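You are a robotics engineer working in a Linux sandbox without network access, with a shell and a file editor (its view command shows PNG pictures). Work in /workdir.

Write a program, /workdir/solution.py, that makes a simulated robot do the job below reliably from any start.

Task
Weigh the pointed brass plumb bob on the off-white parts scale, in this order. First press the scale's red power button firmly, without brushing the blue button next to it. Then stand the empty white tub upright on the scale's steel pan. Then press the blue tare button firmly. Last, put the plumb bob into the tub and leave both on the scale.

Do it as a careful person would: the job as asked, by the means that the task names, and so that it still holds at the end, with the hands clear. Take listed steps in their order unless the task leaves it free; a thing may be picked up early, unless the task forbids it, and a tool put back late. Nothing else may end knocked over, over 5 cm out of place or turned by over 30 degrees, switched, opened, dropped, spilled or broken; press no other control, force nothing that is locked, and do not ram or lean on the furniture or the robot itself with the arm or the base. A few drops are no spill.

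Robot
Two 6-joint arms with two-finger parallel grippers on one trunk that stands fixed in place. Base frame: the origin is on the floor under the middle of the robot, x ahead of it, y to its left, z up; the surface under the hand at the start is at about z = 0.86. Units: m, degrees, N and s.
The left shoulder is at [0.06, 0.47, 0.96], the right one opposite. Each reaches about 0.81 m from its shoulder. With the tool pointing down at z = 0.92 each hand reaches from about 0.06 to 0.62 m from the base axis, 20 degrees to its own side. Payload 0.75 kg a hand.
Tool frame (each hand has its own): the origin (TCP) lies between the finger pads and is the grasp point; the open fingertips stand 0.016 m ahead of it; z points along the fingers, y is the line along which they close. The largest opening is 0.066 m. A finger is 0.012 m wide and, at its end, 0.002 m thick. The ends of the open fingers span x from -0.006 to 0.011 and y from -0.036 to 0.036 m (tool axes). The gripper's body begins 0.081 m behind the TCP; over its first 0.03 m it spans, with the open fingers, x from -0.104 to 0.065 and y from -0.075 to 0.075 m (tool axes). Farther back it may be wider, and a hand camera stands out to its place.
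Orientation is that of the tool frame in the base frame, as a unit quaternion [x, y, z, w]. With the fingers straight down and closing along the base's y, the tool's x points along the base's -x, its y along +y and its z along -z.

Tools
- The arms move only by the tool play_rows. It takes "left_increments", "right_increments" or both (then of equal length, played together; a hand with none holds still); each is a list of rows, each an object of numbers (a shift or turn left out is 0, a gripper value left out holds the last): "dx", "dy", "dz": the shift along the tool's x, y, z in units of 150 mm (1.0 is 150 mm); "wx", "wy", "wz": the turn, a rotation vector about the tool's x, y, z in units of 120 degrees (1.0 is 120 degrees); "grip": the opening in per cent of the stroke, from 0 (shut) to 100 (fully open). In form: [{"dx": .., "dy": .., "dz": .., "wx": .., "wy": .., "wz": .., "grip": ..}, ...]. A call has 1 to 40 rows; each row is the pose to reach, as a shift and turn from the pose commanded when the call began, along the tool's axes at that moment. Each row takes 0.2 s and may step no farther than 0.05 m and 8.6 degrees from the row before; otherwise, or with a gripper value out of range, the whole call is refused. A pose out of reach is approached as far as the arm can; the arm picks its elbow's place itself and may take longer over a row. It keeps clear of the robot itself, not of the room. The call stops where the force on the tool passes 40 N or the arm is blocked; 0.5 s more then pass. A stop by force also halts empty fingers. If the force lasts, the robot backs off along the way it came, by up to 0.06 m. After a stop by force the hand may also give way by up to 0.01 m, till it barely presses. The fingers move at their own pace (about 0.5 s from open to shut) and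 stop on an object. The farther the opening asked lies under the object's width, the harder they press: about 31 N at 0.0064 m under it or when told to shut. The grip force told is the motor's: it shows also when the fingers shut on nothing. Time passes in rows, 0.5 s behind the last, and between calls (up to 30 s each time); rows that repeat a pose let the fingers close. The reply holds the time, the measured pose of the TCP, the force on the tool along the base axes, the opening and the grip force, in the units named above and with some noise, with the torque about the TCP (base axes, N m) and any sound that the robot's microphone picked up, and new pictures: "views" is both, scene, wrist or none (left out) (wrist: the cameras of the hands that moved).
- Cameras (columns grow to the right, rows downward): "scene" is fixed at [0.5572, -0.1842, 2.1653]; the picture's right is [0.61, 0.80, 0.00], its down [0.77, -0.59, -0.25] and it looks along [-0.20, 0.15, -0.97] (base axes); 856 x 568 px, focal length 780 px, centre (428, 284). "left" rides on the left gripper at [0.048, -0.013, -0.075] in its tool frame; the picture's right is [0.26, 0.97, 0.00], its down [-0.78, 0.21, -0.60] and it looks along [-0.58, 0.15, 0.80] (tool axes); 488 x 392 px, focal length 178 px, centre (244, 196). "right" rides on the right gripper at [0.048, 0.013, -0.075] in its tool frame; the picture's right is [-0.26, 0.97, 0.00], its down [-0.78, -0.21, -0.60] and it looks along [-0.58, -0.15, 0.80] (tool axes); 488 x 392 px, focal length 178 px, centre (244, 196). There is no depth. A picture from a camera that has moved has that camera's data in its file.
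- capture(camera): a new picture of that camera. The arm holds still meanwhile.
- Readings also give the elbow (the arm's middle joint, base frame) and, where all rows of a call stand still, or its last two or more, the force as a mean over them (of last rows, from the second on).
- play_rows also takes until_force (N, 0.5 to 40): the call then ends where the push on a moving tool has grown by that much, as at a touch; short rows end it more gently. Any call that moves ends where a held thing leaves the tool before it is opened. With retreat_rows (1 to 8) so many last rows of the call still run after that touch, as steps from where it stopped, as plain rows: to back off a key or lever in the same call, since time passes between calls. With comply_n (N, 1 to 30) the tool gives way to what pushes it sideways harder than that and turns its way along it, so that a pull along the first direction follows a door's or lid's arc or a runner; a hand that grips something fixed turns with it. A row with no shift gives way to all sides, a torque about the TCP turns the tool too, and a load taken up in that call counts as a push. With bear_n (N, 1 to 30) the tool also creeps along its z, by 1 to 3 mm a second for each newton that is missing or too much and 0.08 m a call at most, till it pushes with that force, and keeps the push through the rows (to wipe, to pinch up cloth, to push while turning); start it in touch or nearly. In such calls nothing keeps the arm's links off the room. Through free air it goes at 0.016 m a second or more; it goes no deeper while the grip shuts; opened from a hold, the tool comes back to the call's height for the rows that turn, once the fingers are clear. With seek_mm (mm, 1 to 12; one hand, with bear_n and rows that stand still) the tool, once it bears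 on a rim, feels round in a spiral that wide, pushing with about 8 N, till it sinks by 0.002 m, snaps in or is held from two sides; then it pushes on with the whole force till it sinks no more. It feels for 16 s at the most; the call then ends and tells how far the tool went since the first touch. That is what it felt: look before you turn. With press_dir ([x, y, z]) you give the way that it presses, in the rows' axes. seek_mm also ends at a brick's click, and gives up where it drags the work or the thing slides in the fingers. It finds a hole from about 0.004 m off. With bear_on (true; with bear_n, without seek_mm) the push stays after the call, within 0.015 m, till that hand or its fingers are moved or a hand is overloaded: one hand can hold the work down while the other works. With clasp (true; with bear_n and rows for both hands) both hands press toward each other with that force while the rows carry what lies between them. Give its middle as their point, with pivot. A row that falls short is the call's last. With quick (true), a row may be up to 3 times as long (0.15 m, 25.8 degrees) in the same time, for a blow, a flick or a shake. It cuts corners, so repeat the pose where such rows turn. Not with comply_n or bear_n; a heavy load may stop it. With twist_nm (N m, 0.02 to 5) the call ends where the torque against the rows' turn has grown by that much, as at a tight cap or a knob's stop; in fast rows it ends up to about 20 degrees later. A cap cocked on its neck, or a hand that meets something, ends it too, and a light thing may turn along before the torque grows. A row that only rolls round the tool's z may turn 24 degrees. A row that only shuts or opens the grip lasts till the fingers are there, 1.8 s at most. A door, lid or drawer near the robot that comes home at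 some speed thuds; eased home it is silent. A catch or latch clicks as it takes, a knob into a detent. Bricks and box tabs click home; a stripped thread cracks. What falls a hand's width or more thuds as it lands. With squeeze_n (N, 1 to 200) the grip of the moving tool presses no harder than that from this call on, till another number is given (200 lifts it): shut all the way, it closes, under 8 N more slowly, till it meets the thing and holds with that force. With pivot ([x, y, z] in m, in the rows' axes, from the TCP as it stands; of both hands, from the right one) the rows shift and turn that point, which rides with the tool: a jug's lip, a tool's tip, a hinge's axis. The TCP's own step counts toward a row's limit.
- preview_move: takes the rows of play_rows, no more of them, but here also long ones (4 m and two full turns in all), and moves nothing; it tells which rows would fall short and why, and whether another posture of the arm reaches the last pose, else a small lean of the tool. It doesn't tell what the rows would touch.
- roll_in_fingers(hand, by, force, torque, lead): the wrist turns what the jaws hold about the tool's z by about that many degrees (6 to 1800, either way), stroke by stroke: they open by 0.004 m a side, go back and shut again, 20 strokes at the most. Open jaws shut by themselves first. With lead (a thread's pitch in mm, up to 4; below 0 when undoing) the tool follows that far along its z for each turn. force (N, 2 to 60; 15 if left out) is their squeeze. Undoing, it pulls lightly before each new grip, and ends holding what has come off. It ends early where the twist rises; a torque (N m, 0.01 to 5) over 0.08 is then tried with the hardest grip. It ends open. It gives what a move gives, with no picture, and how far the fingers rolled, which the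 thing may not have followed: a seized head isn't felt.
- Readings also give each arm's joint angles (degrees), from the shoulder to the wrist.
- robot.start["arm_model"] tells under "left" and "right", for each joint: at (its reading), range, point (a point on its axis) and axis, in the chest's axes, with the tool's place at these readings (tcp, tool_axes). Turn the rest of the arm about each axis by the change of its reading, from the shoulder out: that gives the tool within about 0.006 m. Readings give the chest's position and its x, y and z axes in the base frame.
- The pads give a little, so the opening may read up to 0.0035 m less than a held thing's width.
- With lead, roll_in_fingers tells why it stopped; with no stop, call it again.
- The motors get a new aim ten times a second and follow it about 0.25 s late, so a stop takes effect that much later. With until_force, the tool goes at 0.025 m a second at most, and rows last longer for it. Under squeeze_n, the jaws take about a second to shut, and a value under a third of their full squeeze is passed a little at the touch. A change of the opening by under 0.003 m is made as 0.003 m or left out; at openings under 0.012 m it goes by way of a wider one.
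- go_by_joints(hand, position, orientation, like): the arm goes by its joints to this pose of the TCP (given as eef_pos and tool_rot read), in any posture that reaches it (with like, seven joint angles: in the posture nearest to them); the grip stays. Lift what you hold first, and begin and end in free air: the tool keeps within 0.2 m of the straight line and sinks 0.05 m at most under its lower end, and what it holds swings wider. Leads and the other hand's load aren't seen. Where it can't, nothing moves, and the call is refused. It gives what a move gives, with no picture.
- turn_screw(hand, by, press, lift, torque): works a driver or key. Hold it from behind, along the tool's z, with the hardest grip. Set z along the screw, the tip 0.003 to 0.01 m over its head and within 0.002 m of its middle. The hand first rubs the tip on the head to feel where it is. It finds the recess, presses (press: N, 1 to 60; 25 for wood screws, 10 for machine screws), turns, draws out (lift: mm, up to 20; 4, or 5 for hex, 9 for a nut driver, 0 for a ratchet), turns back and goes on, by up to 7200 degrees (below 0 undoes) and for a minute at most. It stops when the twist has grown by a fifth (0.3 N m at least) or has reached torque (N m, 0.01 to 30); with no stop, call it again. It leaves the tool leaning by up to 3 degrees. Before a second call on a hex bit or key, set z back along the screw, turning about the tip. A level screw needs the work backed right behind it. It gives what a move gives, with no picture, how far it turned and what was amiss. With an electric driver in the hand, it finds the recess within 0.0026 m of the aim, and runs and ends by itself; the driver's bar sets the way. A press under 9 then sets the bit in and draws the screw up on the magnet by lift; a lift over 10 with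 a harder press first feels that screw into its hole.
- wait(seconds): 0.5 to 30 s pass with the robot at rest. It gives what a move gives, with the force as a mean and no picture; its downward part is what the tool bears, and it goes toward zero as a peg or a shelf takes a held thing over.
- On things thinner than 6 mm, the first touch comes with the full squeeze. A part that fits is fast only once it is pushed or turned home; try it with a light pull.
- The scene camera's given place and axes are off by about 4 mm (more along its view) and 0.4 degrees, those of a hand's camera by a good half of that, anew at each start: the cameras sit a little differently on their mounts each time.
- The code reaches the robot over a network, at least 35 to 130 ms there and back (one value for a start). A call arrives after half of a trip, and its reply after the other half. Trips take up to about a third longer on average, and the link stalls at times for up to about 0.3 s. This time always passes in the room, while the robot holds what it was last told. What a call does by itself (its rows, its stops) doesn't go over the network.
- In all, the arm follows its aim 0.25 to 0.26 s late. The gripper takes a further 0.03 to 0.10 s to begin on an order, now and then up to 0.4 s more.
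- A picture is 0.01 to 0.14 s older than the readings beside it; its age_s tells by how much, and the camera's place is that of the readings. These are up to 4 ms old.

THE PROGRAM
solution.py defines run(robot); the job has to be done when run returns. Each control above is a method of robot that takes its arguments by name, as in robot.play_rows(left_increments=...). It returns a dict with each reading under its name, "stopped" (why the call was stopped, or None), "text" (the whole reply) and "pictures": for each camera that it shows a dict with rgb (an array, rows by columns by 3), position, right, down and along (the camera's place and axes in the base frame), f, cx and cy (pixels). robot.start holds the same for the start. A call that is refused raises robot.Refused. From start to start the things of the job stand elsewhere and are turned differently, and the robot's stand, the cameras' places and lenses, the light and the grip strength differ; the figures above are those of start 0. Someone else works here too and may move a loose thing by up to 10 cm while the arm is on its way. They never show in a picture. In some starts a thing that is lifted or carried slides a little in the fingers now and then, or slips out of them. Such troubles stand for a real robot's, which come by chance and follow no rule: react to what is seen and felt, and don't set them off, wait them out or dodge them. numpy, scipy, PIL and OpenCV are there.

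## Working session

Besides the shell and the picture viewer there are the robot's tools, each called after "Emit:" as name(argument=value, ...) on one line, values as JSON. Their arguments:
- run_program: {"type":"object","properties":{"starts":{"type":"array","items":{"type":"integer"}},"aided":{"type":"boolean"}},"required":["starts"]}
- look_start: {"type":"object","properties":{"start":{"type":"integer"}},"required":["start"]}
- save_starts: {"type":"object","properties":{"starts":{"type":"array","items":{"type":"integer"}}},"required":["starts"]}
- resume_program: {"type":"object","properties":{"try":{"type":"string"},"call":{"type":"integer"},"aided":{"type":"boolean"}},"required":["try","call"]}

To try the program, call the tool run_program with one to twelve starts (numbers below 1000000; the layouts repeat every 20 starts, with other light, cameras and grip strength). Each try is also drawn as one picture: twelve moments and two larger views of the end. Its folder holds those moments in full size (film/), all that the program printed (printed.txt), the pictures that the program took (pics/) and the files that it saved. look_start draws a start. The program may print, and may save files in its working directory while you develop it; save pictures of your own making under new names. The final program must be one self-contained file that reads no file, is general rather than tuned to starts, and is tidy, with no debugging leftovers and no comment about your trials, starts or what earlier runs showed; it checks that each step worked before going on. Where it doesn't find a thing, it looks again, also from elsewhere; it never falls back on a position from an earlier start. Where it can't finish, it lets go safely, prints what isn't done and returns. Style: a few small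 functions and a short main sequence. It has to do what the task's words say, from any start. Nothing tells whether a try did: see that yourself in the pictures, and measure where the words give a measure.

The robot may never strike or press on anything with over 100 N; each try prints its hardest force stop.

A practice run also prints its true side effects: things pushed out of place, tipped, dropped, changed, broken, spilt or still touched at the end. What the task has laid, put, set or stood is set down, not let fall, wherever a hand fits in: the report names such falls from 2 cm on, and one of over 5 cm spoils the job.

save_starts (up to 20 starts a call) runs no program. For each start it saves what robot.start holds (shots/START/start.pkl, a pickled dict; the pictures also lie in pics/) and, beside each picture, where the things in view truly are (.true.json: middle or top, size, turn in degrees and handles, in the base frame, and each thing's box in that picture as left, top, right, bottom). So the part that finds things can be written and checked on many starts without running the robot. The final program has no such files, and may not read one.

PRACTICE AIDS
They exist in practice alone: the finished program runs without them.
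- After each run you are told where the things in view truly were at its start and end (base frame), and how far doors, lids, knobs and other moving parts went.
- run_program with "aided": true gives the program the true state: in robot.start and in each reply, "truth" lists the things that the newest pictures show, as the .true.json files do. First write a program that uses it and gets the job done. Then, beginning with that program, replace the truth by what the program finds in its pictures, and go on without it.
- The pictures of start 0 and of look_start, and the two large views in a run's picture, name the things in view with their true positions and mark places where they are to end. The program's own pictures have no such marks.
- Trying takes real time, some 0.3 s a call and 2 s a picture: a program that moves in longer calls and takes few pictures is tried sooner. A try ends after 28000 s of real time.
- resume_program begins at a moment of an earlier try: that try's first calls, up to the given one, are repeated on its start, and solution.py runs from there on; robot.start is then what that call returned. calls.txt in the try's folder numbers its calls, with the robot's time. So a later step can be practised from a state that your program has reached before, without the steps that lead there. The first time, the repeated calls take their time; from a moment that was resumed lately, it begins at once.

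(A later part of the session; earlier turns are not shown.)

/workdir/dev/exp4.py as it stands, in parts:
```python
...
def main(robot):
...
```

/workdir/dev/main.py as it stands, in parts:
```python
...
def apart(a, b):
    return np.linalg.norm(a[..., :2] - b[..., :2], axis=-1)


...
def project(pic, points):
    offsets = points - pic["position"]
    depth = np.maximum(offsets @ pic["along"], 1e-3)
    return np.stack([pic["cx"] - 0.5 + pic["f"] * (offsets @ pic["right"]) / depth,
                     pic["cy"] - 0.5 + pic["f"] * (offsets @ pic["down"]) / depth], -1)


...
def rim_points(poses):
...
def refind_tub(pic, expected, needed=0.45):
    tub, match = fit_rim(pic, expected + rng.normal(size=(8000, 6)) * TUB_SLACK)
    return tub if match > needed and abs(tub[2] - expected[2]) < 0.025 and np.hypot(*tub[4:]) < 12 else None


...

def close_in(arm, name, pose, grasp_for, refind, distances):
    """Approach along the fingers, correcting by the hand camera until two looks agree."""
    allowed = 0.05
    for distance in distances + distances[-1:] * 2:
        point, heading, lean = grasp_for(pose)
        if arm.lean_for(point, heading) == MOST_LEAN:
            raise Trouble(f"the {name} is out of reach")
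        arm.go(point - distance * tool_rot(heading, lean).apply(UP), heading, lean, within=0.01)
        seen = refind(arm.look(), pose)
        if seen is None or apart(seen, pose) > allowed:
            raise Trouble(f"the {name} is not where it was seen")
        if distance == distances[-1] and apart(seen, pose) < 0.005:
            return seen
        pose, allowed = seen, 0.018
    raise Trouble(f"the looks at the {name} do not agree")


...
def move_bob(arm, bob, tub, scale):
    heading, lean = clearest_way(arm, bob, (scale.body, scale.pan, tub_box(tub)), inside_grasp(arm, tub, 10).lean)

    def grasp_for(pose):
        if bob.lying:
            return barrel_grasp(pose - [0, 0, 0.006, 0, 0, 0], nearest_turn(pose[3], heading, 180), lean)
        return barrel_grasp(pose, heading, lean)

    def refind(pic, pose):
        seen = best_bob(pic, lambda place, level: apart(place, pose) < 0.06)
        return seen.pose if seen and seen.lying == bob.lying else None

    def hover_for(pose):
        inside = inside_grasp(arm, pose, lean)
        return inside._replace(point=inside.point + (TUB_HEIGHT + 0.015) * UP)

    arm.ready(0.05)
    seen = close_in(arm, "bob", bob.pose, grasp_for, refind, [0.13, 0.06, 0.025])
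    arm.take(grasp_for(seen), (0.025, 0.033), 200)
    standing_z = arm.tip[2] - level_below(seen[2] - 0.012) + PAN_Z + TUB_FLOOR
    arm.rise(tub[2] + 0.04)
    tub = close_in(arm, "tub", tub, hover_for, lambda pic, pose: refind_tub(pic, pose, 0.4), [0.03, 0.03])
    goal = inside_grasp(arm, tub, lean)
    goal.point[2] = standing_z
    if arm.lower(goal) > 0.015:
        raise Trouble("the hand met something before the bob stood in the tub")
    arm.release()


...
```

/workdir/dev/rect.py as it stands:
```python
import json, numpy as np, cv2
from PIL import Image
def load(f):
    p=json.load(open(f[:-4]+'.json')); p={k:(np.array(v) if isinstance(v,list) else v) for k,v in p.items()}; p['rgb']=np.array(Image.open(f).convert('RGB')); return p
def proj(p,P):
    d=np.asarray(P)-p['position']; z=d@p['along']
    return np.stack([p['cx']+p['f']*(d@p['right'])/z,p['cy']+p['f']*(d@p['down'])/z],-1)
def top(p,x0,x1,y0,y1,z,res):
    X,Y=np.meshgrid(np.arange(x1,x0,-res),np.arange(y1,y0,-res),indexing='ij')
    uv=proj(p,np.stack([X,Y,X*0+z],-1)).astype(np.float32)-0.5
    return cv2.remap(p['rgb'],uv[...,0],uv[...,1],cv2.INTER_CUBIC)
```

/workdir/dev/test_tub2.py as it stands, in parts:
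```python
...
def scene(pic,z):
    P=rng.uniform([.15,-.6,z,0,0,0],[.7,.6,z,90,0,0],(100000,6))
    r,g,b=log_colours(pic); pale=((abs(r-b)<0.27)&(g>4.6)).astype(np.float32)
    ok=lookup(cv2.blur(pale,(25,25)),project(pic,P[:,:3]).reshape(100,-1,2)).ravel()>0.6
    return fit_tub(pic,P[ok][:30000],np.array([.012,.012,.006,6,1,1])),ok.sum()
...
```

View /workdir/runs/014_start217/film.png

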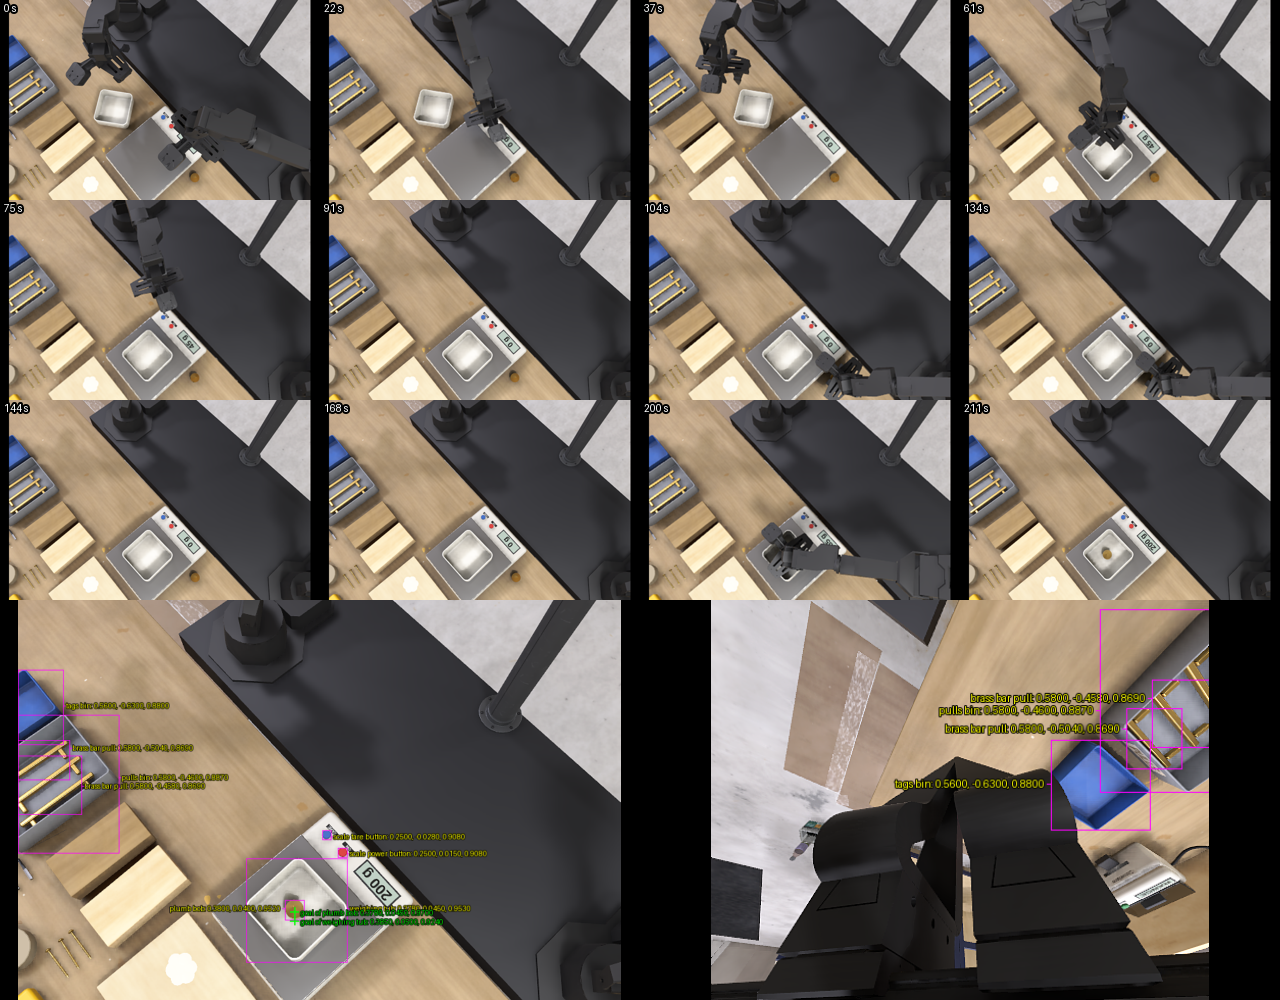

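```bash
cd /workdir && cat > dev/vis2.py <<'E'
import sys,glob; sys.path.insert(0,'dev')
import numpy as np, cv2
import main as M
from rect import load
fs=[f for f in sorted(glob.glob('runs/014_start217/pics/*left.png'))[1:] if load(f)['position'][2]>1.08 and load(f)['position'][1]<0.15]
print(fs)
P=[[0.3792,0.0396,0.9892,92.2979,-1.2085,0.4618],[0.3881,0.0385,0.9767,93.4427,-3.6845,2.2718]]
ims=[]
for f in fs[:2]:
    p=load(f); im=cv2.resize(p['rgb'][:220,90:390],None,fx=2.5,fy=2.5,interpolation=cv2.INTER_CUBIC)
    for q,c in zip(P,((255,0,0),(0,0,255))):
        for u in M.project(p,M.rim_points(np.array([q])))[0]: cv2.circle(im,tuple(((u+0.5-[90,0])*2.5).astype(int)),2,c,-1)
    ims.append(im)
cv2.imwrite('pics/v.png',np.hstack(ims)[...,::-1])
E
python3 dev/vis2.py
```

```text
['runs/014_start217/pics/089_left.png', 'runs/014_start217/pics/091_left.png', 'runs/014_start217/pics/093_left.png', 'runs/014_start217/pics/096_left.png', 'runs/014_start217/pics/151_left.png', 'runs/014_start217/pics/154_left.png', 'runs/014_start217/pics/156_left.png', 'runs/014_start217/pics/158_left.png']
```

View /workdir/pics/v.png

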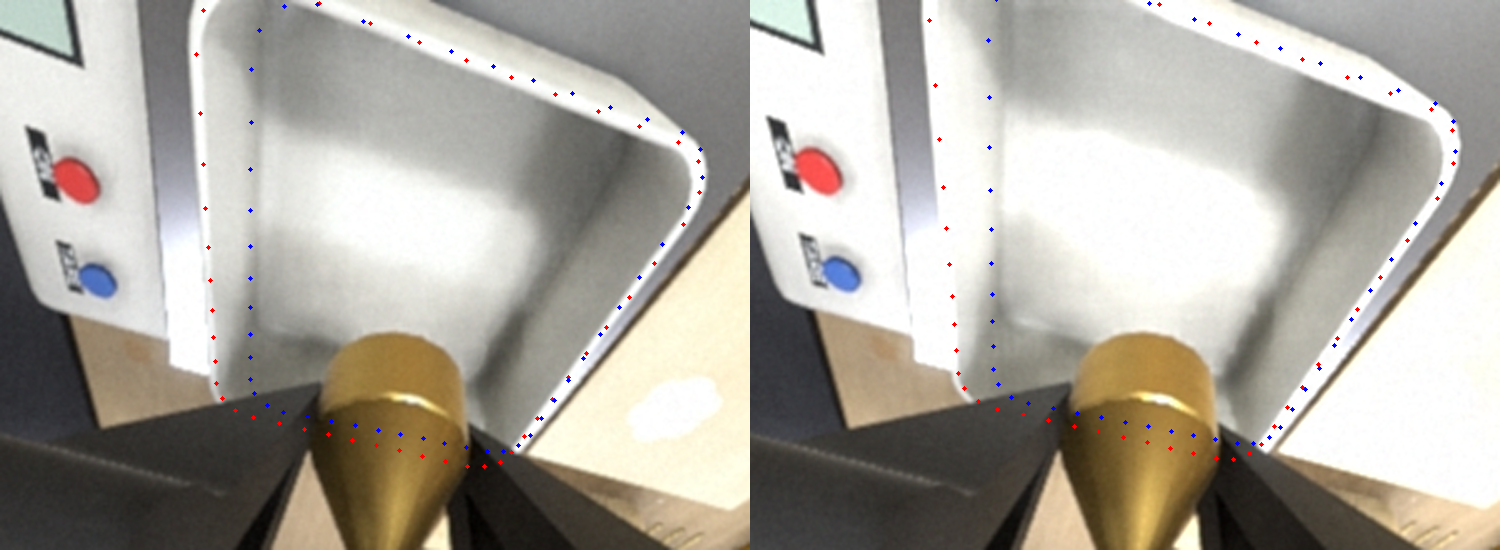

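```bash
cd /workdir && python3 - <<'E'
s=open('dev/main.py').read()
def rep(a,b):
    global s
    assert s.count(a)==1,(s.count(a),a)
    s=s.replace(a,b)
rep("def close_in(arm, name, pose, grasp_for, refind, distances):","def close_in(arm, name, pose, grasp_for, refind, distances, agreement=0.005):")
rep("apart(seen, pose) < 0.005:","apart(seen, pose) < agreement:")
rep("refind_tub(pic, pose, 0.4), [0.03, 0.03])","refind_tub(pic, pose, 0.4), [0.04, 0.025], 0.012)")
open('dev/main.py','w').write(s)
E
cat dev/main.py dev/wrap.py > solution.py
```

```text
(no output)
```

Emit:
run_program(starts=[202,203,204,205,206,207,208,210,211,212,213,214])

```text
start 202: the program ran to its end; ended at 141 s after 90 calls; force stops 0; side effects: none; picture: runs/015_start202/film.png
truly, at the start (base frame, m): scale power button middle [0.25, 0.065, 0.908], slid to -0.0 (shut 0.0, open 0.003); weighing tub middle [0.347, -0.269, 0.89], turned -39.0 degrees; scale top [0.385, 0.1, 0.924], turned -90.0 degrees; scale tare button middle [0.25, 0.022, 0.908], slid to -0.0 (shut 0.0, open 0.003); plumb bob middle [0.331, 0.382, 0.885], turned 122.0 degrees; scale pan middle [0.385, 0.1, 0.921], slid to -0.0 (shut -0.002, open 0.01); parts scale middle [0.35, 0.1, 0.882], turned -90.0 degrees; pine offcut middle [0.57, -0.12, 0.879], turned -88.0 degrees; subfloor sample middle [0.57, -0.23, 0.879], turned -90.0 degrees; filled panel middle [0.615, 0.11, 0.869], turned -90.0 degrees
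truly, at the end (base frame, m): scale power button middle [0.25, 0.065, 0.908], slid to -0.0 (shut 0.0, open 0.003); weighing tub middle [0.387, 0.101, 0.953], turned -88.0 degrees; scale top [0.385, 0.1, 0.924], turned -90.0 degrees; scale tare button middle [0.25, 0.022, 0.908], slid to -0.0 (shut 0.0, open 0.003); plumb bob middle [0.386, 0.104, 0.952], turned 30.0 degrees; index card middle [0.53, -0.75, 0.861], turned -90.0 degrees; tags bin middle [0.56, -0.58, 0.88], turned 0.0 degrees; marked drawer front middle [0.55, 0.48, 0.869], turned -88.0 degrees; brass bar pull middle [0.58, -0.454, 0.869], turned -1.0 degrees
truly, parts that move: scale power button slides from 0 (shut) to 3 (open) mm: -0 at the start, -0 to 3 on the way, -0 at the end; scale tare button slides from 0 (shut) to 3 (open) mm: -0 at the start, -0 to 3 on the way, -0 at the end; scale pan slides from -2 (shut) to 10 (open) mm: -0 at the start, -0 to 1.5 on the way, 0.4 at the end
Done: the bob is in the tub on the tared scale.

start 203: the program ran to its end; ended at 150 s after 103 calls; force stops 0; side effects: none; picture: runs/015_start203/film.png
truly, at the start (base frame, m): scale power button middle [0.25, 0.015, 0.908], slid to -0.0 (shut 0.0, open 0.003); weighing tub middle [0.349, -0.266, 0.89], turned 31.0 degrees; scale top [0.385, 0.05, 0.924], turned -90.0 degrees; scale tare button middle [0.25, -0.028, 0.908], slid to -0.0 (shut 0.0, open 0.003); plumb bob middle [0.271, 0.291, 0.885], turned 21.0 degrees; scale pan middle [0.385, 0.05, 0.921], slid to -0.0 (shut -0.002, open 0.01); parts scale middle [0.35, 0.05, 0.882], turned -90.0 degrees; pine offcut middle [0.57, -0.17, 0.879], turned -88.0 degrees; subfloor sample middle [0.57, -0.28, 0.879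], turned -90.0 degrees; filled panel middle [0.615, 0.06, 0.869], turned -90.0 degrees; brass bar pull middle [0.58, -0.412, 0.869], turned 0.0 degrees
truly, at the end (base frame, m): scale power button middle [0.25, 0.016, 0.908], slid to -0.0 (shut 0.0, open 0.003); weighing tub middle [0.385, 0.054, 0.953], turned -3.0 degrees; scale top [0.385, 0.05, 0.924], turned -90.0 degrees; scale tare button middle [0.25, -0.027, 0.908], slid to -0.0 (shut 0.0, open 0.003); plumb bob middle [0.386, 0.056, 0.952], turned -72.0 degrees; tags bin middle [0.56, -0.63, 0.88], turned 0.0 degrees; index card middle [0.53, -0.8, 0.861], turned -90.0 degrees; brass bar pull middle [0.58, -0.504, 0.869], turned -1.0 degrees; marked drawer front middle [0.55, 0.43, 0.869], turned -88.0 degrees; pulls bin middle [0.58, -0.46, 0.887], turned 0.0 degrees
truly, parts that move: scale power button slides from 0 (shut) to 3 (open) mm: -0 at the start, -0 to 3 on the way, -0 at the end; scale tare button slides from 0 (shut) to 3 (open) mm: -0 at the start, -0 to 3 on the way, -0 at the end; scale pan slides from -2 (shut) to 10 (open) mm: -0 at the start, -0 to 1.6 on the way, 0.4 at the end
Looking again: the tub is not where it was seen
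Done: the bob is in the tub on the tared scale.

start 204: the program ran to its end; ended at 128 s after 86 calls; force stops 0; side effects: none; picture: runs/015_start204/film.png
truly, at the start (base frame, m): scale power button middle [0.25, -0.035, 0.908], slid to -0.0 (shut 0.0, open 0.003); weighing tub middle [0.299, -0.187, 0.89], turned -179.0 degrees; scale top [0.385, 0.0, 0.924], turned -90.0 degrees; scale tare button middle [0.25, -0.078, 0.908], slid to -0.0 (shut 0.0, open 0.003); plumb bob middle [0.424, 0.324, 0.885], turned 180.0 degrees; scale pan middle [0.385, 0.0, 0.921], slid to -0.0 (shut -0.002, open 0.01); parts scale middle [0.35, 0.0, 0.882], turned -90.0 degrees; pine offcut middle [0.57, -0.22, 0.879], turned -88.0 degrees; filled panel middle [0.615, 0.01, 0.869], turned -90.0 degrees; subfloor sample middle [0.57, -0.33, 0.879], turned -90.0 degrees; marked drawer front middle [0.55, 0.38, 0.869], turned -88.0 degrees
truly, at the end (base frame, m): scale power button middle [0.25, -0.035, 0.908], slid to -0.0 (shut 0.0, open 0.003); weighing tub middle [0.388, 0.002, 0.953], turned 176.0 degrees; scale top [0.385, 0.0, 0.924], turned -90.0 degrees; scale tare button middle [0.25, -0.078, 0.908], slid to -0.0 (shut 0.0, open 0.003); plumb bob middle [0.388, -0.007, 0.952], turned 98.0 degrees; right cleat screw middle [0.55, 0.66, 0.914], slid to 0.0 (shut 0.0, open 0.02); tags bin middle [0.56, -0.68, 0.88], turned 0.0 degrees; hanging cleat middle [0.55, 0.76, 0.88], turned -90.0 degrees; brass bar pull middle [0.58, -0.554, 0.869], turned -1.0 degrees; pulls bin middle [0.58, -0.51, 0.887], turned 0.0 degrees; brass bar pull middle [0.58, -0.508, 0.869], turned 0.0 degrees
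truly, parts that move: scale power button slides from 0 (shut) to 3 (open) mm: -0 at the start, -0 to 3 on the way, -0 at the end; scale tare button slides from 0 (shut) to 3 (open) mm: -0 at the start, -0 to 3 on the way, -0 at the end; scale pan slides from -2 (shut) to 10 (open) mm: -0 at the start, -0 to 1.9 on the way, 0.4 at the end; right cleat screw slides from 0 (shut) to 20 (open) mm: 0 at the start, 0 to 0 on the way, 0 at the end; green screw gun bit turns from 0 (shut) to 360 (open) degrees: -0 at the start, -0 to -0 on the way, -0 at the end; cordless drill bit turns from 0 (shut) to 360 (open) degrees: 0 at the start, 0 to 0 on the way, 0 at the end; pack d release button turns from 0 (shut) to 12 (open) degrees: -0 at the start, -0 to -0 on the way, -0 at the end; pack c release button turns from 0 (shut) to 12 (open) degrees: -0 at the start, -0 to -0 on the way, -0 at the end
Done: the bob is in the tub on the tared scale.

start 205: the program ran to its end; ended at 128 s after 89 calls; force stops 0; side effects: none; picture: runs/015_start205/film.png
truly, at the start (base frame, m): scale power button middle [0.3, 0.015, 0.908], slid to -0.0 (shut 0.0, open 0.003); weighing tub middle [0.357, -0.314, 0.89], turned -90.0 degrees; scale top [0.435, 0.05, 0.924], turned -90.0 degrees; scale tare button middle [0.3, -0.028, 0.908], slid to -0.0 (shut 0.0, open 0.003); plumb bob middle [0.342, 0.256, 0.885], turned 106.0 degrees; scale pan middle [0.435, 0.05, 0.921], slid to -0.0 (shut -0.002, open 0.01); parts scale middle [0.4, 0.05, 0.882], turned -90.0 degrees; pine offcut middle [0.62, -0.17, 0.879], turned -88.0 degrees; subfloor sample middle [0.62, -0.28, 0.879], turned -90.0 degrees
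truly, at the end (base frame, m): scale power button middle [0.3, 0.015, 0.908], slid to -0.0 (shut 0.0, open 0.003); weighing tub middle [0.435, 0.049, 0.953], turned -93.0 degrees; scale top [0.435, 0.05, 0.924], turned -90.0 degrees; scale tare button middle [0.3, -0.028, 0.908], slid to -0.0 (shut 0.0, open 0.003); plumb bob middle [0.436, 0.051, 0.952], turned 12.0 degrees; tags bin middle [0.61, -0.63, 0.88], turned 0.0 degrees
truly, parts that move: scale power button slides from 0 (shut) to 3 (open) mm: -0 at the start, -0 to 3 on the way, -0 at the end; scale tare button slides from 0 (shut) to 3 (open) mm: -0 at the start, -0 to 3 on the way, -0 at the end; scale pan slides from -2 (shut) to 10 (open) mm: -0 at the start, -0 to 1.7 on the way, 0.4 at the end
Done: the bob is in the tub on the tared scale.

start 206: the program ran to its end; ended at 130 s after 91 calls; force stops 0; side effects: none; picture: runs/015_start206/film.png
truly, at the start (base frame, m): scale power button middle [0.3, -0.035, 0.908], slid to -0.0 (shut 0.0, open 0.003); weighing tub middle [0.383, -0.301, 0.89], turned -169.0 degrees; scale top [0.435, 0.0, 0.924], turned -90.0 degrees; scale tare button middle [0.3, -0.078, 0.908], slid to -0.0 (shut 0.0, open 0.003); plumb bob middle [0.269, 0.267, 0.885], turned -136.0 degrees; scale pan middle [0.435, 0.0, 0.921], slid to -0.0 (shut -0.002, open 0.01); parts scale middle [0.4, 0.0, 0.882], turned -90.0 degrees; pine offcut middle [0.62, -0.22, 0.879], turned -88.0 degrees; subfloor sample middle [0.62, -0.33, 0.879], turned -90.0 degrees; brass bar pull middle [0.63, -0.462, 0.869], turned 0.0 degrees
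truly, at the end (base frame, m): scale power button middle [0.3, -0.034, 0.908], slid to -0.0 (shut 0.0, open 0.003); weighing tub middle [0.436, -0.005, 0.953], turned -163.0 degrees; scale top [0.435, 0.001, 0.924], turned -90.0 degrees; scale tare button middle [0.3, -0.077, 0.908], slid to -0.0 (shut 0.0, open 0.003); plumb bob middle [0.434, -0.003, 0.952], turned 148.0 degrees; tags bin middle [0.61, -0.68, 0.88], turned 0.0 degrees
truly, parts that move: scale power button slides from 0 (shut) to 3 (open) mm: -0 at the start, -0 to 3 on the way, -0 at the end; scale tare button slides from 0 (shut) to 3 (open) mm: -0 at the start, -0 to 3 on the way, -0 at the end; scale pan slides from -2 (shut) to 10 (open) mm: -0 at the start, -0 to 1.7 on the way, 0.4 at the end
Done: the bob is in the tub on the tared scale.

start 207: the program ran to its end; ended at 135 s after 90 calls; force stops 0; side effects: none; picture: runs/015_start207/film.png
truly, at the start (base frame, m): scale power button middle [0.25, 0.015, 0.908], slid to -0.0 (shut 0.0, open 0.003); weighing tub middle [0.252, -0.262, 0.89], turned -1.0 degrees; scale top [0.385, 0.05, 0.924], turned -90.0 degrees; scale tare button middle [0.25, -0.028, 0.908], slid to -0.0 (shut 0.0, open 0.003); plumb bob middle [0.377, 0.268, 0.885], turned 43.0 degrees; scale pan middle [0.385, 0.05, 0.921], slid to -0.0 (shut -0.002, open 0.01); parts scale middle [0.35, 0.05, 0.882], turned -90.0 degrees; pine offcut middle [0.57, -0.17, 0.879], turned -88.0 degrees; subfloor sample middle [0.57, -0.28, 0.879], turned -90.0 degrees; filled panel middle [0.615, 0.06, 0.869], turned -90.0 degrees; brass bar pull middle [0.58, -0.412, 0.869], turned 0.0 degrees
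truly, at the end (base frame, m): scale power button middle [0.25, 0.015, 0.908], slid to -0.0 (shut 0.0, open 0.003); weighing tub middle [0.382, 0.051, 0.953], turned 5.0 degrees; scale top [0.385, 0.05, 0.924], turned -90.0 degrees; scale tare button middle [0.25, -0.028, 0.908], slid to -0.0 (shut 0.0, open 0.003); plumb bob middle [0.389, 0.049, 0.952], turned -38.0 degrees; tags bin middle [0.56, -0.63, 0.88], turned 0.0 degrees; index card middle [0.53, -0.8, 0.861], turned -90.0 degrees; hanging cleat middle [0.55, 0.81, 0.88], turned -90.0 degrees; brass bar pull middle [0.58, -0.504, 0.869], turned -1.0 degrees; marked drawer front middle [0.55, 0.43, 0.869], turned -88.0 degrees; brass bar pull middle [0.58, -0.458, 0.869], turned 0.0 degrees; pulls bin middle [0.58, -0.46, 0.887], turned 0.0 degrees
truly, parts that move: scale power button slides from 0 (shut) to 3 (open) mm: -0 at the start, -0 to 3 on the way, -0 at the end; scale tare button slides from 0 (shut) to 3 (open) mm: -0 at the start, -0 to 3 on the way, -0 at the end; scale pan slides from -2 (shut) to 10 (open) mm: -0 at the start, -0 to 1.6 on the way, 0.4 at the end
Done: the bob is in the tub on the tared scale.

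start 208: the program ran to its end; ended at 133 s after 92 calls; force stops 0; side effects: none; picture: runs/015_start208/film.png
truly, at the start (base frame, m): scale power button middle [0.35, 0.015, 0.908], slid to -0.0 (shut 0.0, open 0.003); weighing tub middle [0.46, -0.253, 0.89], turned 70.0 degrees; scale top [0.485, 0.05, 0.924], turned -90.0 degrees; scale tare button middle [0.35, -0.028, 0.908], slid to -0.0 (shut 0.0, open 0.003); plumb bob middle [0.448, 0.3, 0.885], turned -173.0 degrees; scale pan middle [0.485, 0.05, 0.921], slid to -0.0 (shut -0.002, open 0.01); parts scale middle [0.45, 0.05, 0.882], turned -90.0 degrees; pine offcut middle [0.67, -0.17, 0.879], turned -88.0 degrees
truly, at the end (base frame, m): scale power button middle [0.35, 0.015, 0.908], slid to -0.0 (shut 0.0, open 0.003); weighing tub middle [0.486, 0.05, 0.953], turned 109.0 degrees; scale top [0.485, 0.05, 0.924], turned -90.0 degrees; scale tare button middle [0.35, -0.028, 0.908], slid to -0.0 (shut 0.0, open 0.003); plumb bob middle [0.487, 0.047, 0.952], turned 123.0 degrees
truly, parts that move: scale power button slides from 0 (shut) to 3 (open) mm: -0 at the start, -0 to 3 on the way, -0 at the end; scale tare button slides from 0 (shut) to 3 (open) mm: -0 at the start, -0 to 3 on the way, -0 at the end; scale pan slides from -2 (shut) to 10 (open) mm: -0 at the start, -0 to 2.1 on the way, 0.4 at the end
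Done: the bob is in the tub on the tared scale.

start 210: the program ran to its end; ended at 139 s after 96 calls; force stops 0; side effects: none; picture: runs/015_start210/film.png
truly, at the start (base frame, m): scale power button middle [0.3, 0.015, 0.908], slid to -0.0 (shut 0.0, open 0.003); weighing tub middle [0.355, -0.206, 0.89], turned 165.0 degrees; scale top [0.435, 0.05, 0.924], turned -90.0 degrees; scale tare button middle [0.3, -0.028, 0.908], slid to -0.0 (shut 0.0, open 0.003); plumb bob middle [0.484, 0.339, 0.885], turned -119.0 degrees; scale pan middle [0.435, 0.05, 0.921], slid to -0.0 (shut -0.002, open 0.01); parts scale middle [0.4, 0.05, 0.882], turned -90.0 degrees; pine offcut middle [0.62, -0.17, 0.879], turned -88.0 degrees; subfloor sample middle [0.62, -0.28, 0.879], turned -90.0 degrees
truly, at the end (base frame, m): scale power button middle [0.3, 0.015, 0.908], slid to -0.0 (shut 0.0, open 0.003); weighing tub middle [0.43, 0.047, 0.953], turned -174.0 degrees; scale top [0.435, 0.05, 0.924], turned -90.0 degrees; scale tare button middle [0.3, -0.028, 0.908], slid to -0.0 (shut 0.0, open 0.003); plumb bob middle [0.43, 0.051, 0.952], turned 151.0 degrees; tags bin middle [0.61, -0.63, 0.88], turned 0.0 degrees; index card middle [0.58, -0.8, 0.861], turned -90.0 degrees
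truly, parts that move: scale power button slides from 0 (shut) to 3 (open) mm: -0 at the start, -0 to 3 on the way, -0 at the end; scale tare button slides from 0 (shut) to 3 (open) mm: -0 at the start, -0 to 3 on the way, -0 at the end; scale pan slides from -2 (shut) to 10 (open) mm: -0 at the start, -0 to 1.8 on the way, 0.4 at the end; green screw gun bit turns from 0 (shut) to 360 (open) degrees: -0 at the start, -0 to -0 on the way, -0 at the end; pack d release button turns from 0 (shut) to 12 (open) degrees: -0 at the start, -0 to -0 on the way, -0 at the end; cordless drill bit turns from 0 (shut) to 360 (open) degrees: 0 at the start, 0 to 0 on the way, 0 at the end; green screw gun trigger slides from 0 (shut) to 9 (open) mm: -0 at the start, -0 to -0 on the way, -0 at the end
Done: the bob is in the tub on the tared scale.

start 211: the program ran to its end; ended at 302 s after 191 calls; force stops 0; side effects: none; picture: runs/015_start211/film.png
truly, at the start (base frame, m): scale power button middle [0.25, 0.015, 0.908], slid to -0.0 (shut 0.0, open 0.003); weighing tub middle [0.283, -0.289, 0.89], turned -164.0 degrees; scale top [0.385, 0.05, 0.924], turned -90.0 degrees; scale tare button middle [0.25, -0.028, 0.908], slid to -0.0 (shut 0.0, open 0.003); plumb bob middle [0.301, 0.257, 0.885], turned 148.0 degrees; scale pan middle [0.385, 0.05, 0.921], slid to -0.0 (shut -0.002, open 0.01); parts scale middle [0.35, 0.05, 0.882], turned -90.0 degrees; pine offcut middle [0.57, -0.17, 0.879], turned -88.0 degrees; subfloor sample middle [0.57, -0.28, 0.879], turned -90.0 degrees; filled panel middle [0.615, 0.06, 0.869], turned -90.0 degrees; brass bar pull middle [0.58, -0.412, 0.869], turned 0.0 degrees
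truly, at the end (base frame, m): scale power button middle [0.25, 0.016, 0.909], slid to -0.0 (shut 0.0, open 0.003); weighing tub middle [0.389, 0.047, 0.954], turned 178.0 degrees; scale top [0.385, 0.05, 0.924], turned -90.0 degrees; scale tare button middle [0.25, -0.027, 0.909], slid to -0.0 (shut 0.0, open 0.003); plumb bob middle [0.234, 0.189, 0.871], turned 151.0 degrees; tags bin middle [0.56, -0.63, 0.88], turned 0.0 degrees; hanging cleat middle [0.55, 0.81, 0.88], turned -90.0 degrees; brass bar pull middle [0.58, -0.504, 0.869], turned -1.0 degrees; marked drawer front middle [0.55, 0.43, 0.869], turned -88.0 degrees; brass bar pull middle [0.58, -0.458, 0.869], turned 0.0 degrees; pulls bin middle [0.58, -0.46, 0.887], turned 0.0 degrees
truly, parts that move: scale power button slides from 0 (shut) to 3 (open) mm: -0 at the start, -0 to 3 on the way, -0 at the end; scale tare button slides from 0 (shut) to 3 (open) mm: -0 at the start, -0 to 3 on the way, -0 at the end; scale pan slides from -2 (shut) to 10 (open) mm: -0 at the start, -0 to 1.6 on the way, 0.1 at the end
Looking again: stopped in row 9 (left hand): the held thing left the tool; the commanded pose is now the measured one
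Looking again: the bob is not where it was seen
Looking again: stopped in row 5 (left hand): the held thing left the tool; the commanded pose is now the measured one
Looking again: the bob is not where it was seen
Looking again: the bob is not where it was seen
Looking again: the bob is not where it was seen
Looking again: the bob is not where it was seen
Looking again: the bob is not where it was seen
Looking again: the bob is not where it was seen
Looking again: the bob is not where it was seen
Looking again: the bob is not where it was seen
Looking again: the bob is not where it was seen
Looking again: the bob is not where it was seen
Not done: put the bob into the tub.

start 212: the program ran to its end; ended at 148 s after 103 calls; force stops 0; side effects: none; picture: runs/015_start212/film.png
truly, at the start (base frame, m): scale power button middle [0.3, 0.065, 0.908], slid to -0.0 (shut 0.0, open 0.003); weighing tub middle [0.398, -0.209, 0.89], turned -6.0 degrees; scale top [0.435, 0.1, 0.924], turned -90.0 degrees; scale tare button middle [0.3, 0.022, 0.908], slid to -0.0 (shut 0.0, open 0.003); plumb bob middle [0.354, 0.456, 0.885], turned 41.0 degrees; scale pan middle [0.435, 0.1, 0.921], slid to -0.0 (shut -0.002, open 0.01); parts scale middle [0.4, 0.1, 0.882], turned -90.0 degrees; pine offcut middle [0.62, -0.12, 0.879], turned -88.0 degrees; filled panel middle [0.665, 0.11, 0.869], turned -90.0 degrees; subfloor sample middle [0.62, -0.23, 0.879], turned -90.0 degrees
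truly, at the end (base frame, m): scale power button middle [0.3, 0.065, 0.908], slid to -0.0 (shut 0.0, open 0.003); weighing tub middle [0.432, 0.102, 0.953], turned 9.0 degrees; scale top [0.435, 0.1, 0.924], turned -90.0 degrees; scale tare button middle [0.3, 0.022, 0.908], slid to -0.0 (shut 0.0, open 0.003); plumb bob middle [0.435, 0.104, 0.952], turned -33.0 degrees; index card middle [0.58, -0.75, 0.861], turned -90.0 degrees; tags bin middle [0.61, -0.58, 0.88], turned 0.0 degrees
truly, parts that move: scale power button slides from 0 (shut) to 3 (open) mm: -0 at the start, -0 to 3 on the way, -0 at the end; scale tare button slides from 0 (shut) to 3 (open) mm: -0 at the start, -0 to 3 on the way, -0 at the end; scale pan slides from -2 (shut) to 10 (open) mm: -0 at the start, -0 to 1.3 on the way, 0.4 at the end; right cleat screw slides from 0 (shut) to 20 (open) mm: 0 at the start, 0 to 0 on the way, 0 at the end
Looking again: stopped in row 7 (left hand): the held thing left the tool; the commanded pose is now the measured one
Done: the bob is in the tub on the tared scale.

start 213: the program ran to its end; ended at 127 s after 88 calls; force stops 0; side effects: none; picture: runs/015_start213/film.png
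truly, at the start (base frame, m): scale power button middle [0.25, 0.015, 0.908], slid to -0.0 (shut 0.0, open 0.003); weighing tub middle [0.384, -0.256, 0.89], turned 133.0 degrees; scale top [0.385, 0.05, 0.924], turned -90.0 degrees; scale tare button middle [0.25, -0.028, 0.908], slid to -0.0 (shut 0.0, open 0.003); plumb bob middle [0.313, 0.35, 0.885], turned 98.0 degrees; scale pan middle [0.385, 0.05, 0.921], slid to -0.0 (shut -0.002, open 0.01); parts scale middle [0.35, 0.05, 0.882], turned -90.0 degrees; pine offcut middle [0.57, -0.17, 0.879], turned -88.0 degrees; subfloor sample middle [0.57, -0.28, 0.879], turned -90.0 degrees; filled panel middle [0.615, 0.06, 0.869], turned -90.0 degrees
truly, at the end (base frame, m): scale power button middle [0.25, 0.015, 0.908], slid to -0.0 (shut 0.0, open 0.003); weighing tub middle [0.397, 0.047, 0.953], turned 85.0 degrees; scale top [0.385, 0.05, 0.924], turned -90.0 degrees; scale tare button middle [0.25, -0.028, 0.908], slid to -0.0 (shut 0.0, open 0.003); plumb bob middle [0.394, 0.044, 0.952], turned 12.0 degrees; right cleat screw middle [0.55, 0.71, 0.914], slid to 0.0 (shut 0.0, open 0.02); tags bin middle [0.56, -0.63, 0.88], turned 0.0 degrees; index card middle [0.53, -0.8, 0.861], turned -90.0 degrees; middle cleat screw middle [0.55, 0.81, 0.914], slid to 0.0 (shut 0.0, open 0.02); hanging cleat middle [0.55, 0.81, 0.88], turned -90.0 degrees; brass bar pull middle [0.58, -0.504, 0.869], turned -1.0 degrees; left cleat screw middle [0.55, 0.91, 0.914], slid to 0.0 (shut 0.0, open 0.02); marked drawer front middle [0.55, 0.43, 0.869], turned -88.0 degrees; brass bar pull middle [0.58, -0.458, 0.869], turned 0.0 degrees; pulls bin middle [0.58, -0.46, 0.887], turned 0.0 degrees
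truly, parts that move: scale power button slides from 0 (shut) to 3 (open) mm: -0 at the start, -0 to 3 on the way, -0 at the end; scale tare button slides from 0 (shut) to 3 (open) mm: -0 at the start, -0 to 3 on the way, -0 at the end; scale pan slides from -2 (shut) to 10 (open) mm: -0 at the start, -0 to 1.9 on the way, 0.4 at the end; right cleat screw slides from 0 (shut) to 20 (open) mm: 0 at the start, 0 to 0 on the way, 0 at the end; middle cleat screw slides from 0 (shut) to 20 (open) mm: 0 at the start, 0 to 0 on the way, 0 at the end; left cleat screw slides from 0 (shut) to 20 (open) mm: 0 at the start, 0 to 0 on the way, 0 at the end
Done: the bob is in the tub on the tared scale.

start 214: the program ran to its end; ended at 128 s after 92 calls; force stops 0; side effects: none; picture: runs/015_start214/film.png
truly, at the start (base frame, m): scale power button middle [0.25, -0.035, 0.908], slid to -0.0 (shut 0.0, open 0.003); weighing tub middle [0.321, -0.352, 0.89], turned 98.0 degrees; scale top [0.385, 0.0, 0.924], turned -90.0 degrees; scale tare button middle [0.25, -0.078, 0.908], slid to -0.0 (shut 0.0, open 0.003); plumb bob middle [0.374, 0.197, 0.885], turned -94.0 degrees; marked drawer front middle [0.55, 0.38, 0.869], turned -88.0 degrees; subfloor sample middle [0.57, -0.33, 0.879], turned -90.0 degrees; pine offcut middle [0.57, -0.22, 0.879], turned -88.0 degrees; scale pan middle [0.385, 0.0, 0.921], slid to -0.0 (shut -0.002, open 0.01); parts scale middle [0.35, 0.0, 0.882], turned -90.0 degrees; brass bar pull middle [0.58, -0.462, 0.869], turned 0.0 degrees; cordless drill bit middle [0.772, 0.52, 1.065], turned to 0.0 degrees (shut 0.0, open 360.0); scrap backer board middle [0.7, 0.47, 0.869], turned -89.0 degrees; pulls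 bin middle [0.58, -0.51, 0.887], turned 0.0 degrees; hanging cleat middle [0.55, 0.76, 0.88], turned -90.0 degrees; brass bar pull middle [0.58, -0.508, 0.869], turned 0.0 degrees
truly, at the end (base frame, m): scale power button middle [0.25, -0.035, 0.908], slid to -0.0 (shut 0.0, open 0.003); weighing tub middle [0.383, -0.005, 0.953], turned 89.0 degrees; scale top [0.385, 0.0, 0.924], turned -90.0 degrees; scale tare button middle [0.25, -0.078, 0.908], slid to -0.0 (shut 0.0, open 0.003); plumb bob middle [0.381, -0.015, 0.952], turned 178.0 degrees; tags bin middle [0.56, -0.68, 0.88], turned 0.0 degrees; index card middle [0.53, -0.85, 0.861], turned -90.0 degrees; brass bar pull middle [0.58, -0.554, 0.869], turned -1.0 degrees; pulls bin middle [0.58, -0.51, 0.887], turned 0.0 degrees; brass bar pull middle [0.58, -0.508, 0.869], turned 0.0 degrees; brass bar pull middle [0.58, -0.462, 0.869], turned 0.0 degrees
truly, parts that move: scale power button slides from 0 (shut) to 3 (open) mm: -0 at the start, -0 to 3 on the way, -0 at the end; scale tare button slides from 0 (shut) to 3 (open) mm: -0 at the start, -0 to 3 on the way, -0 at the end; scale pan slides from -2 (shut) to 10 (open) mm: -0 at the start, -0 to 2.3 on the way, 0.4 at the end; cordless drill bit turns from 0 (shut) to 360 (open) degrees: 0 at the start, 0 to 0 on the way, 0 at the end
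Done: the bob is in the tub on the tared scale.
```

```bash
cd /workdir && grep -n "best_bob\|EXC\|clearest\|take<move_bob" runs/015_start211/out.txt | cut -c1-170 | head -36; grep -n -B3 -A1 "EXC" runs/015_start212/out.txt | cut -c1-150; cd runs/015_start211/pics; ls *left.png | tr '\n' ' '; python3 - <<'E'
import glob,sys,numpy as np,cv2
sys.path.insert(0,'/workdir/dev')
import main as M
from rect import load
ims=[]
for f in sorted(glob.glob('*left.png'))[1:13]:
    p=load(f); ims.append(cv2.putText(p['rgb'][20:260,94:394].copy(),f[:3],(3,15),0,0.5,(255,0,255)))
for f in sorted(glob.glob('*scene.png'))[-4:]:
    p=load(f); u=M.project(p,np.array([.234,.189,.875])).astype(int); ims.append(cv2.resize(np.pad(p['rgb'],((50,50),(50,50),(0,0)))[u[1]+50-24:u[1]+50+24,u[0]+50-30:u[0]+50+30],(300,240),interpolation=cv2.INTER_CUBIC))
cv2.imwrite('/workdir/pics/v.png',np.vstack([np.hstack(ims[i:i+4]) for i in range(0,16,4)])[...,::-1])
E
```

```text
70:  best_bob Bob(pose=array([ 0.2979,  0.2588,  0.8685, 31.2866,  2.8992,  0.0694]), lying=False)
71:  clearest_way (np.float64(-1.5700366167757238), 10)
74:  best_bob Bob(pose=array([ 0.302 ,  0.2461,  0.8662,  6.4652, -0.8958, -1.3649]), lying=False)
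76:  best_bob Bob(pose=array([ 0.303 ,  0.249 ,  0.8614, -0.0056, -0.9403, -1.7602]), lying=False)
78:  best_bob Bob(pose=array([ 0.3018,  0.2501,  0.8632, -2.4876, -1.0617, -1.6778]), lying=False)
80:99.0 l take<move_bob<load_bob 1 [0.3035 0.2462 0.8617]  w 0.0293 F [-3.6, -1.9, 16.2] 
81:EXC left [0.3036 0.2483 0.9939] 0.0 Trouble('stopped in row 9 (left hand): the held thing left the tool; the commanded pose is now the measured one')
90:  best_bob Bob(pose=array([  0.2439,   0.1981,   0.8748, 248.4595, -27.0479,   1.3496]), lying=True)
91:  clearest_way (np.float64(-111.54052969798425), 18)
94:  best_bob Bob(pose=array([  0.248 ,   0.194 ,   0.8733, 240.2627,   6.0471,  -1.9218]), lying=True)
96:  best_bob Bob(pose=array([  0.2474,   0.1943,   0.873 , 243.9276,  17.7785,  -1.3896]), lying=True)
98:  best_bob None
108:  best_bob Bob(pose=array([  0.2439,   0.1985,   0.8747, 248.3338, -26.318 ,   1.5699]), lying=True)
109:  clearest_way (np.float64(-111.66624098027864), 18)
112:  best_bob Bob(pose=array([  0.2484,   0.1939,   0.874 , 242.1017,   7.4695,  -2.038 ]), lying=True)
114:  best_bob Bob(pose=array([  0.2472,   0.1941,   0.8717, 244.1704,  16.3103,  -2.5201]), lying=True)
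116:  best_bob Bob(pose=array([  0.2463,   0.1958,   0.873 , 249.7517,  14.9002,  -3.4567]), lying=True)
118:141.0 l take<move_bob<load_bob 1 [0.245  0.1948 0.8626]  w 0.0285 F [2.5, -0.9, 8.0] 
119:EXC left [0.2417 0.1976 0.9306] 0.0 Trouble('stopped in row 5 (left hand): the held thing left the tool; the commanded pose is now the measured one')
128:  best_bob Bob(pose=array([  0.2363,   0.2009,   0.8746, 259.1435, -24.1196,   0.7329]), lying=True)
129:  clearest_way (np.float64(-100.85653261796904), 10)
132:  best_bob Bob(pose=array([ 0.2395,  0.1923,  0.87  , -6.5777, -3.5344, -3.0913]), lying=False)
141:  best_bob Bob(pose=array([  0.2363,   0.2006,   0.8747, 257.8416, -26.251 ,   0.5859]), lying=True)
142:  clearest_way (np.float64(-102.15840442633598), 10)
145:  best_bob Bob(pose=array([ 0.2395,  0.1924,  0.8705, -7.3228, -3.2009, -3.022 ]), lying=False)
154:  best_bob Bob(pose=array([  0.2363,   0.2005,   0.8748, 258.2854, -25.7442,   0.4902]), lying=True)
155:  clearest_way (np.float64(-101.71463218726555), 10)
158:  best_bob Bob(pose=array([ 0.2396,  0.1921,  0.8702, 22.7137, -2.6852, -5.1416]), lying=False)
167:  best_bob Bob(pose=array([  0.2364,   0.2005,   0.8748, 257.7211, -26.2893,   0.4934]), lying=True)
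168:  clearest_way (np.float64(-102.27887446351153), 10)
171:  best_bob Bob(pose=array([ 0.2394,  0.1926,  0.8699, 21.8654, -2.2715, -4.3159]), lying=False)
180:  best_bob Bob(pose=array([  0.2361,   0.2018,   0.8746, 259.3154, -22.1091,   0.3786]), lying=True)
181:  clearest_way (np.float64(-100.68461490209074), 10)
184:  best_bob Bob(pose=array([ 0.24  ,  0.192 ,  0.8706,  8.7637, -3.8136, -2.7222]), lying=False)
193:  best_bob Bob(pose=array([  0.2363,   0.2005,   0.8748, 258.1853, -25.7012,   0.4946]), lying=True)
194:  clearest_way (np.float64(-101.81474808218044), 10)
80-  best_bob Bob(pose=array([ 0.3585,  0.4559,  0.8673, -1.7631,  1.3114, -2.6489]), lying=False)
81-101.2 l go<settle<take 2 [0.3607 0.4565 0.8639] err [0.9 0.7 0.5] w 0.05 F [0.9, 0.4, 5.6] 
82-102.2 l take<move_bob<load_bob 1 [0.3601 0.4568 0.8625]  w 0.0286 F [-3.6, 1.1, 2.4] 
83:EXC left [0.3571 0.456  0.9695] 0.0 Trouble('stopped in row 7 (left hand): the held thing left the tool; the commanded pose is now the measured one
84-106.2 l go<rise<park 5 [0.3573 0.4571 1.0398] err [  0.2   1.  -10.2] w 0.0 F [1.2, -0.5, -7.0] 
000_left.png 073_left.png 076_left.png 078_left.png 092_left.png 094_left.png 096_left.png 107_left.png 110_left.png 112_left.png 125_left.png 135_left.png 145_left.png 155_left.png 165_left.png 175_left.png 185_left.png 195_left.png 204_left.png 213_left.png 
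```

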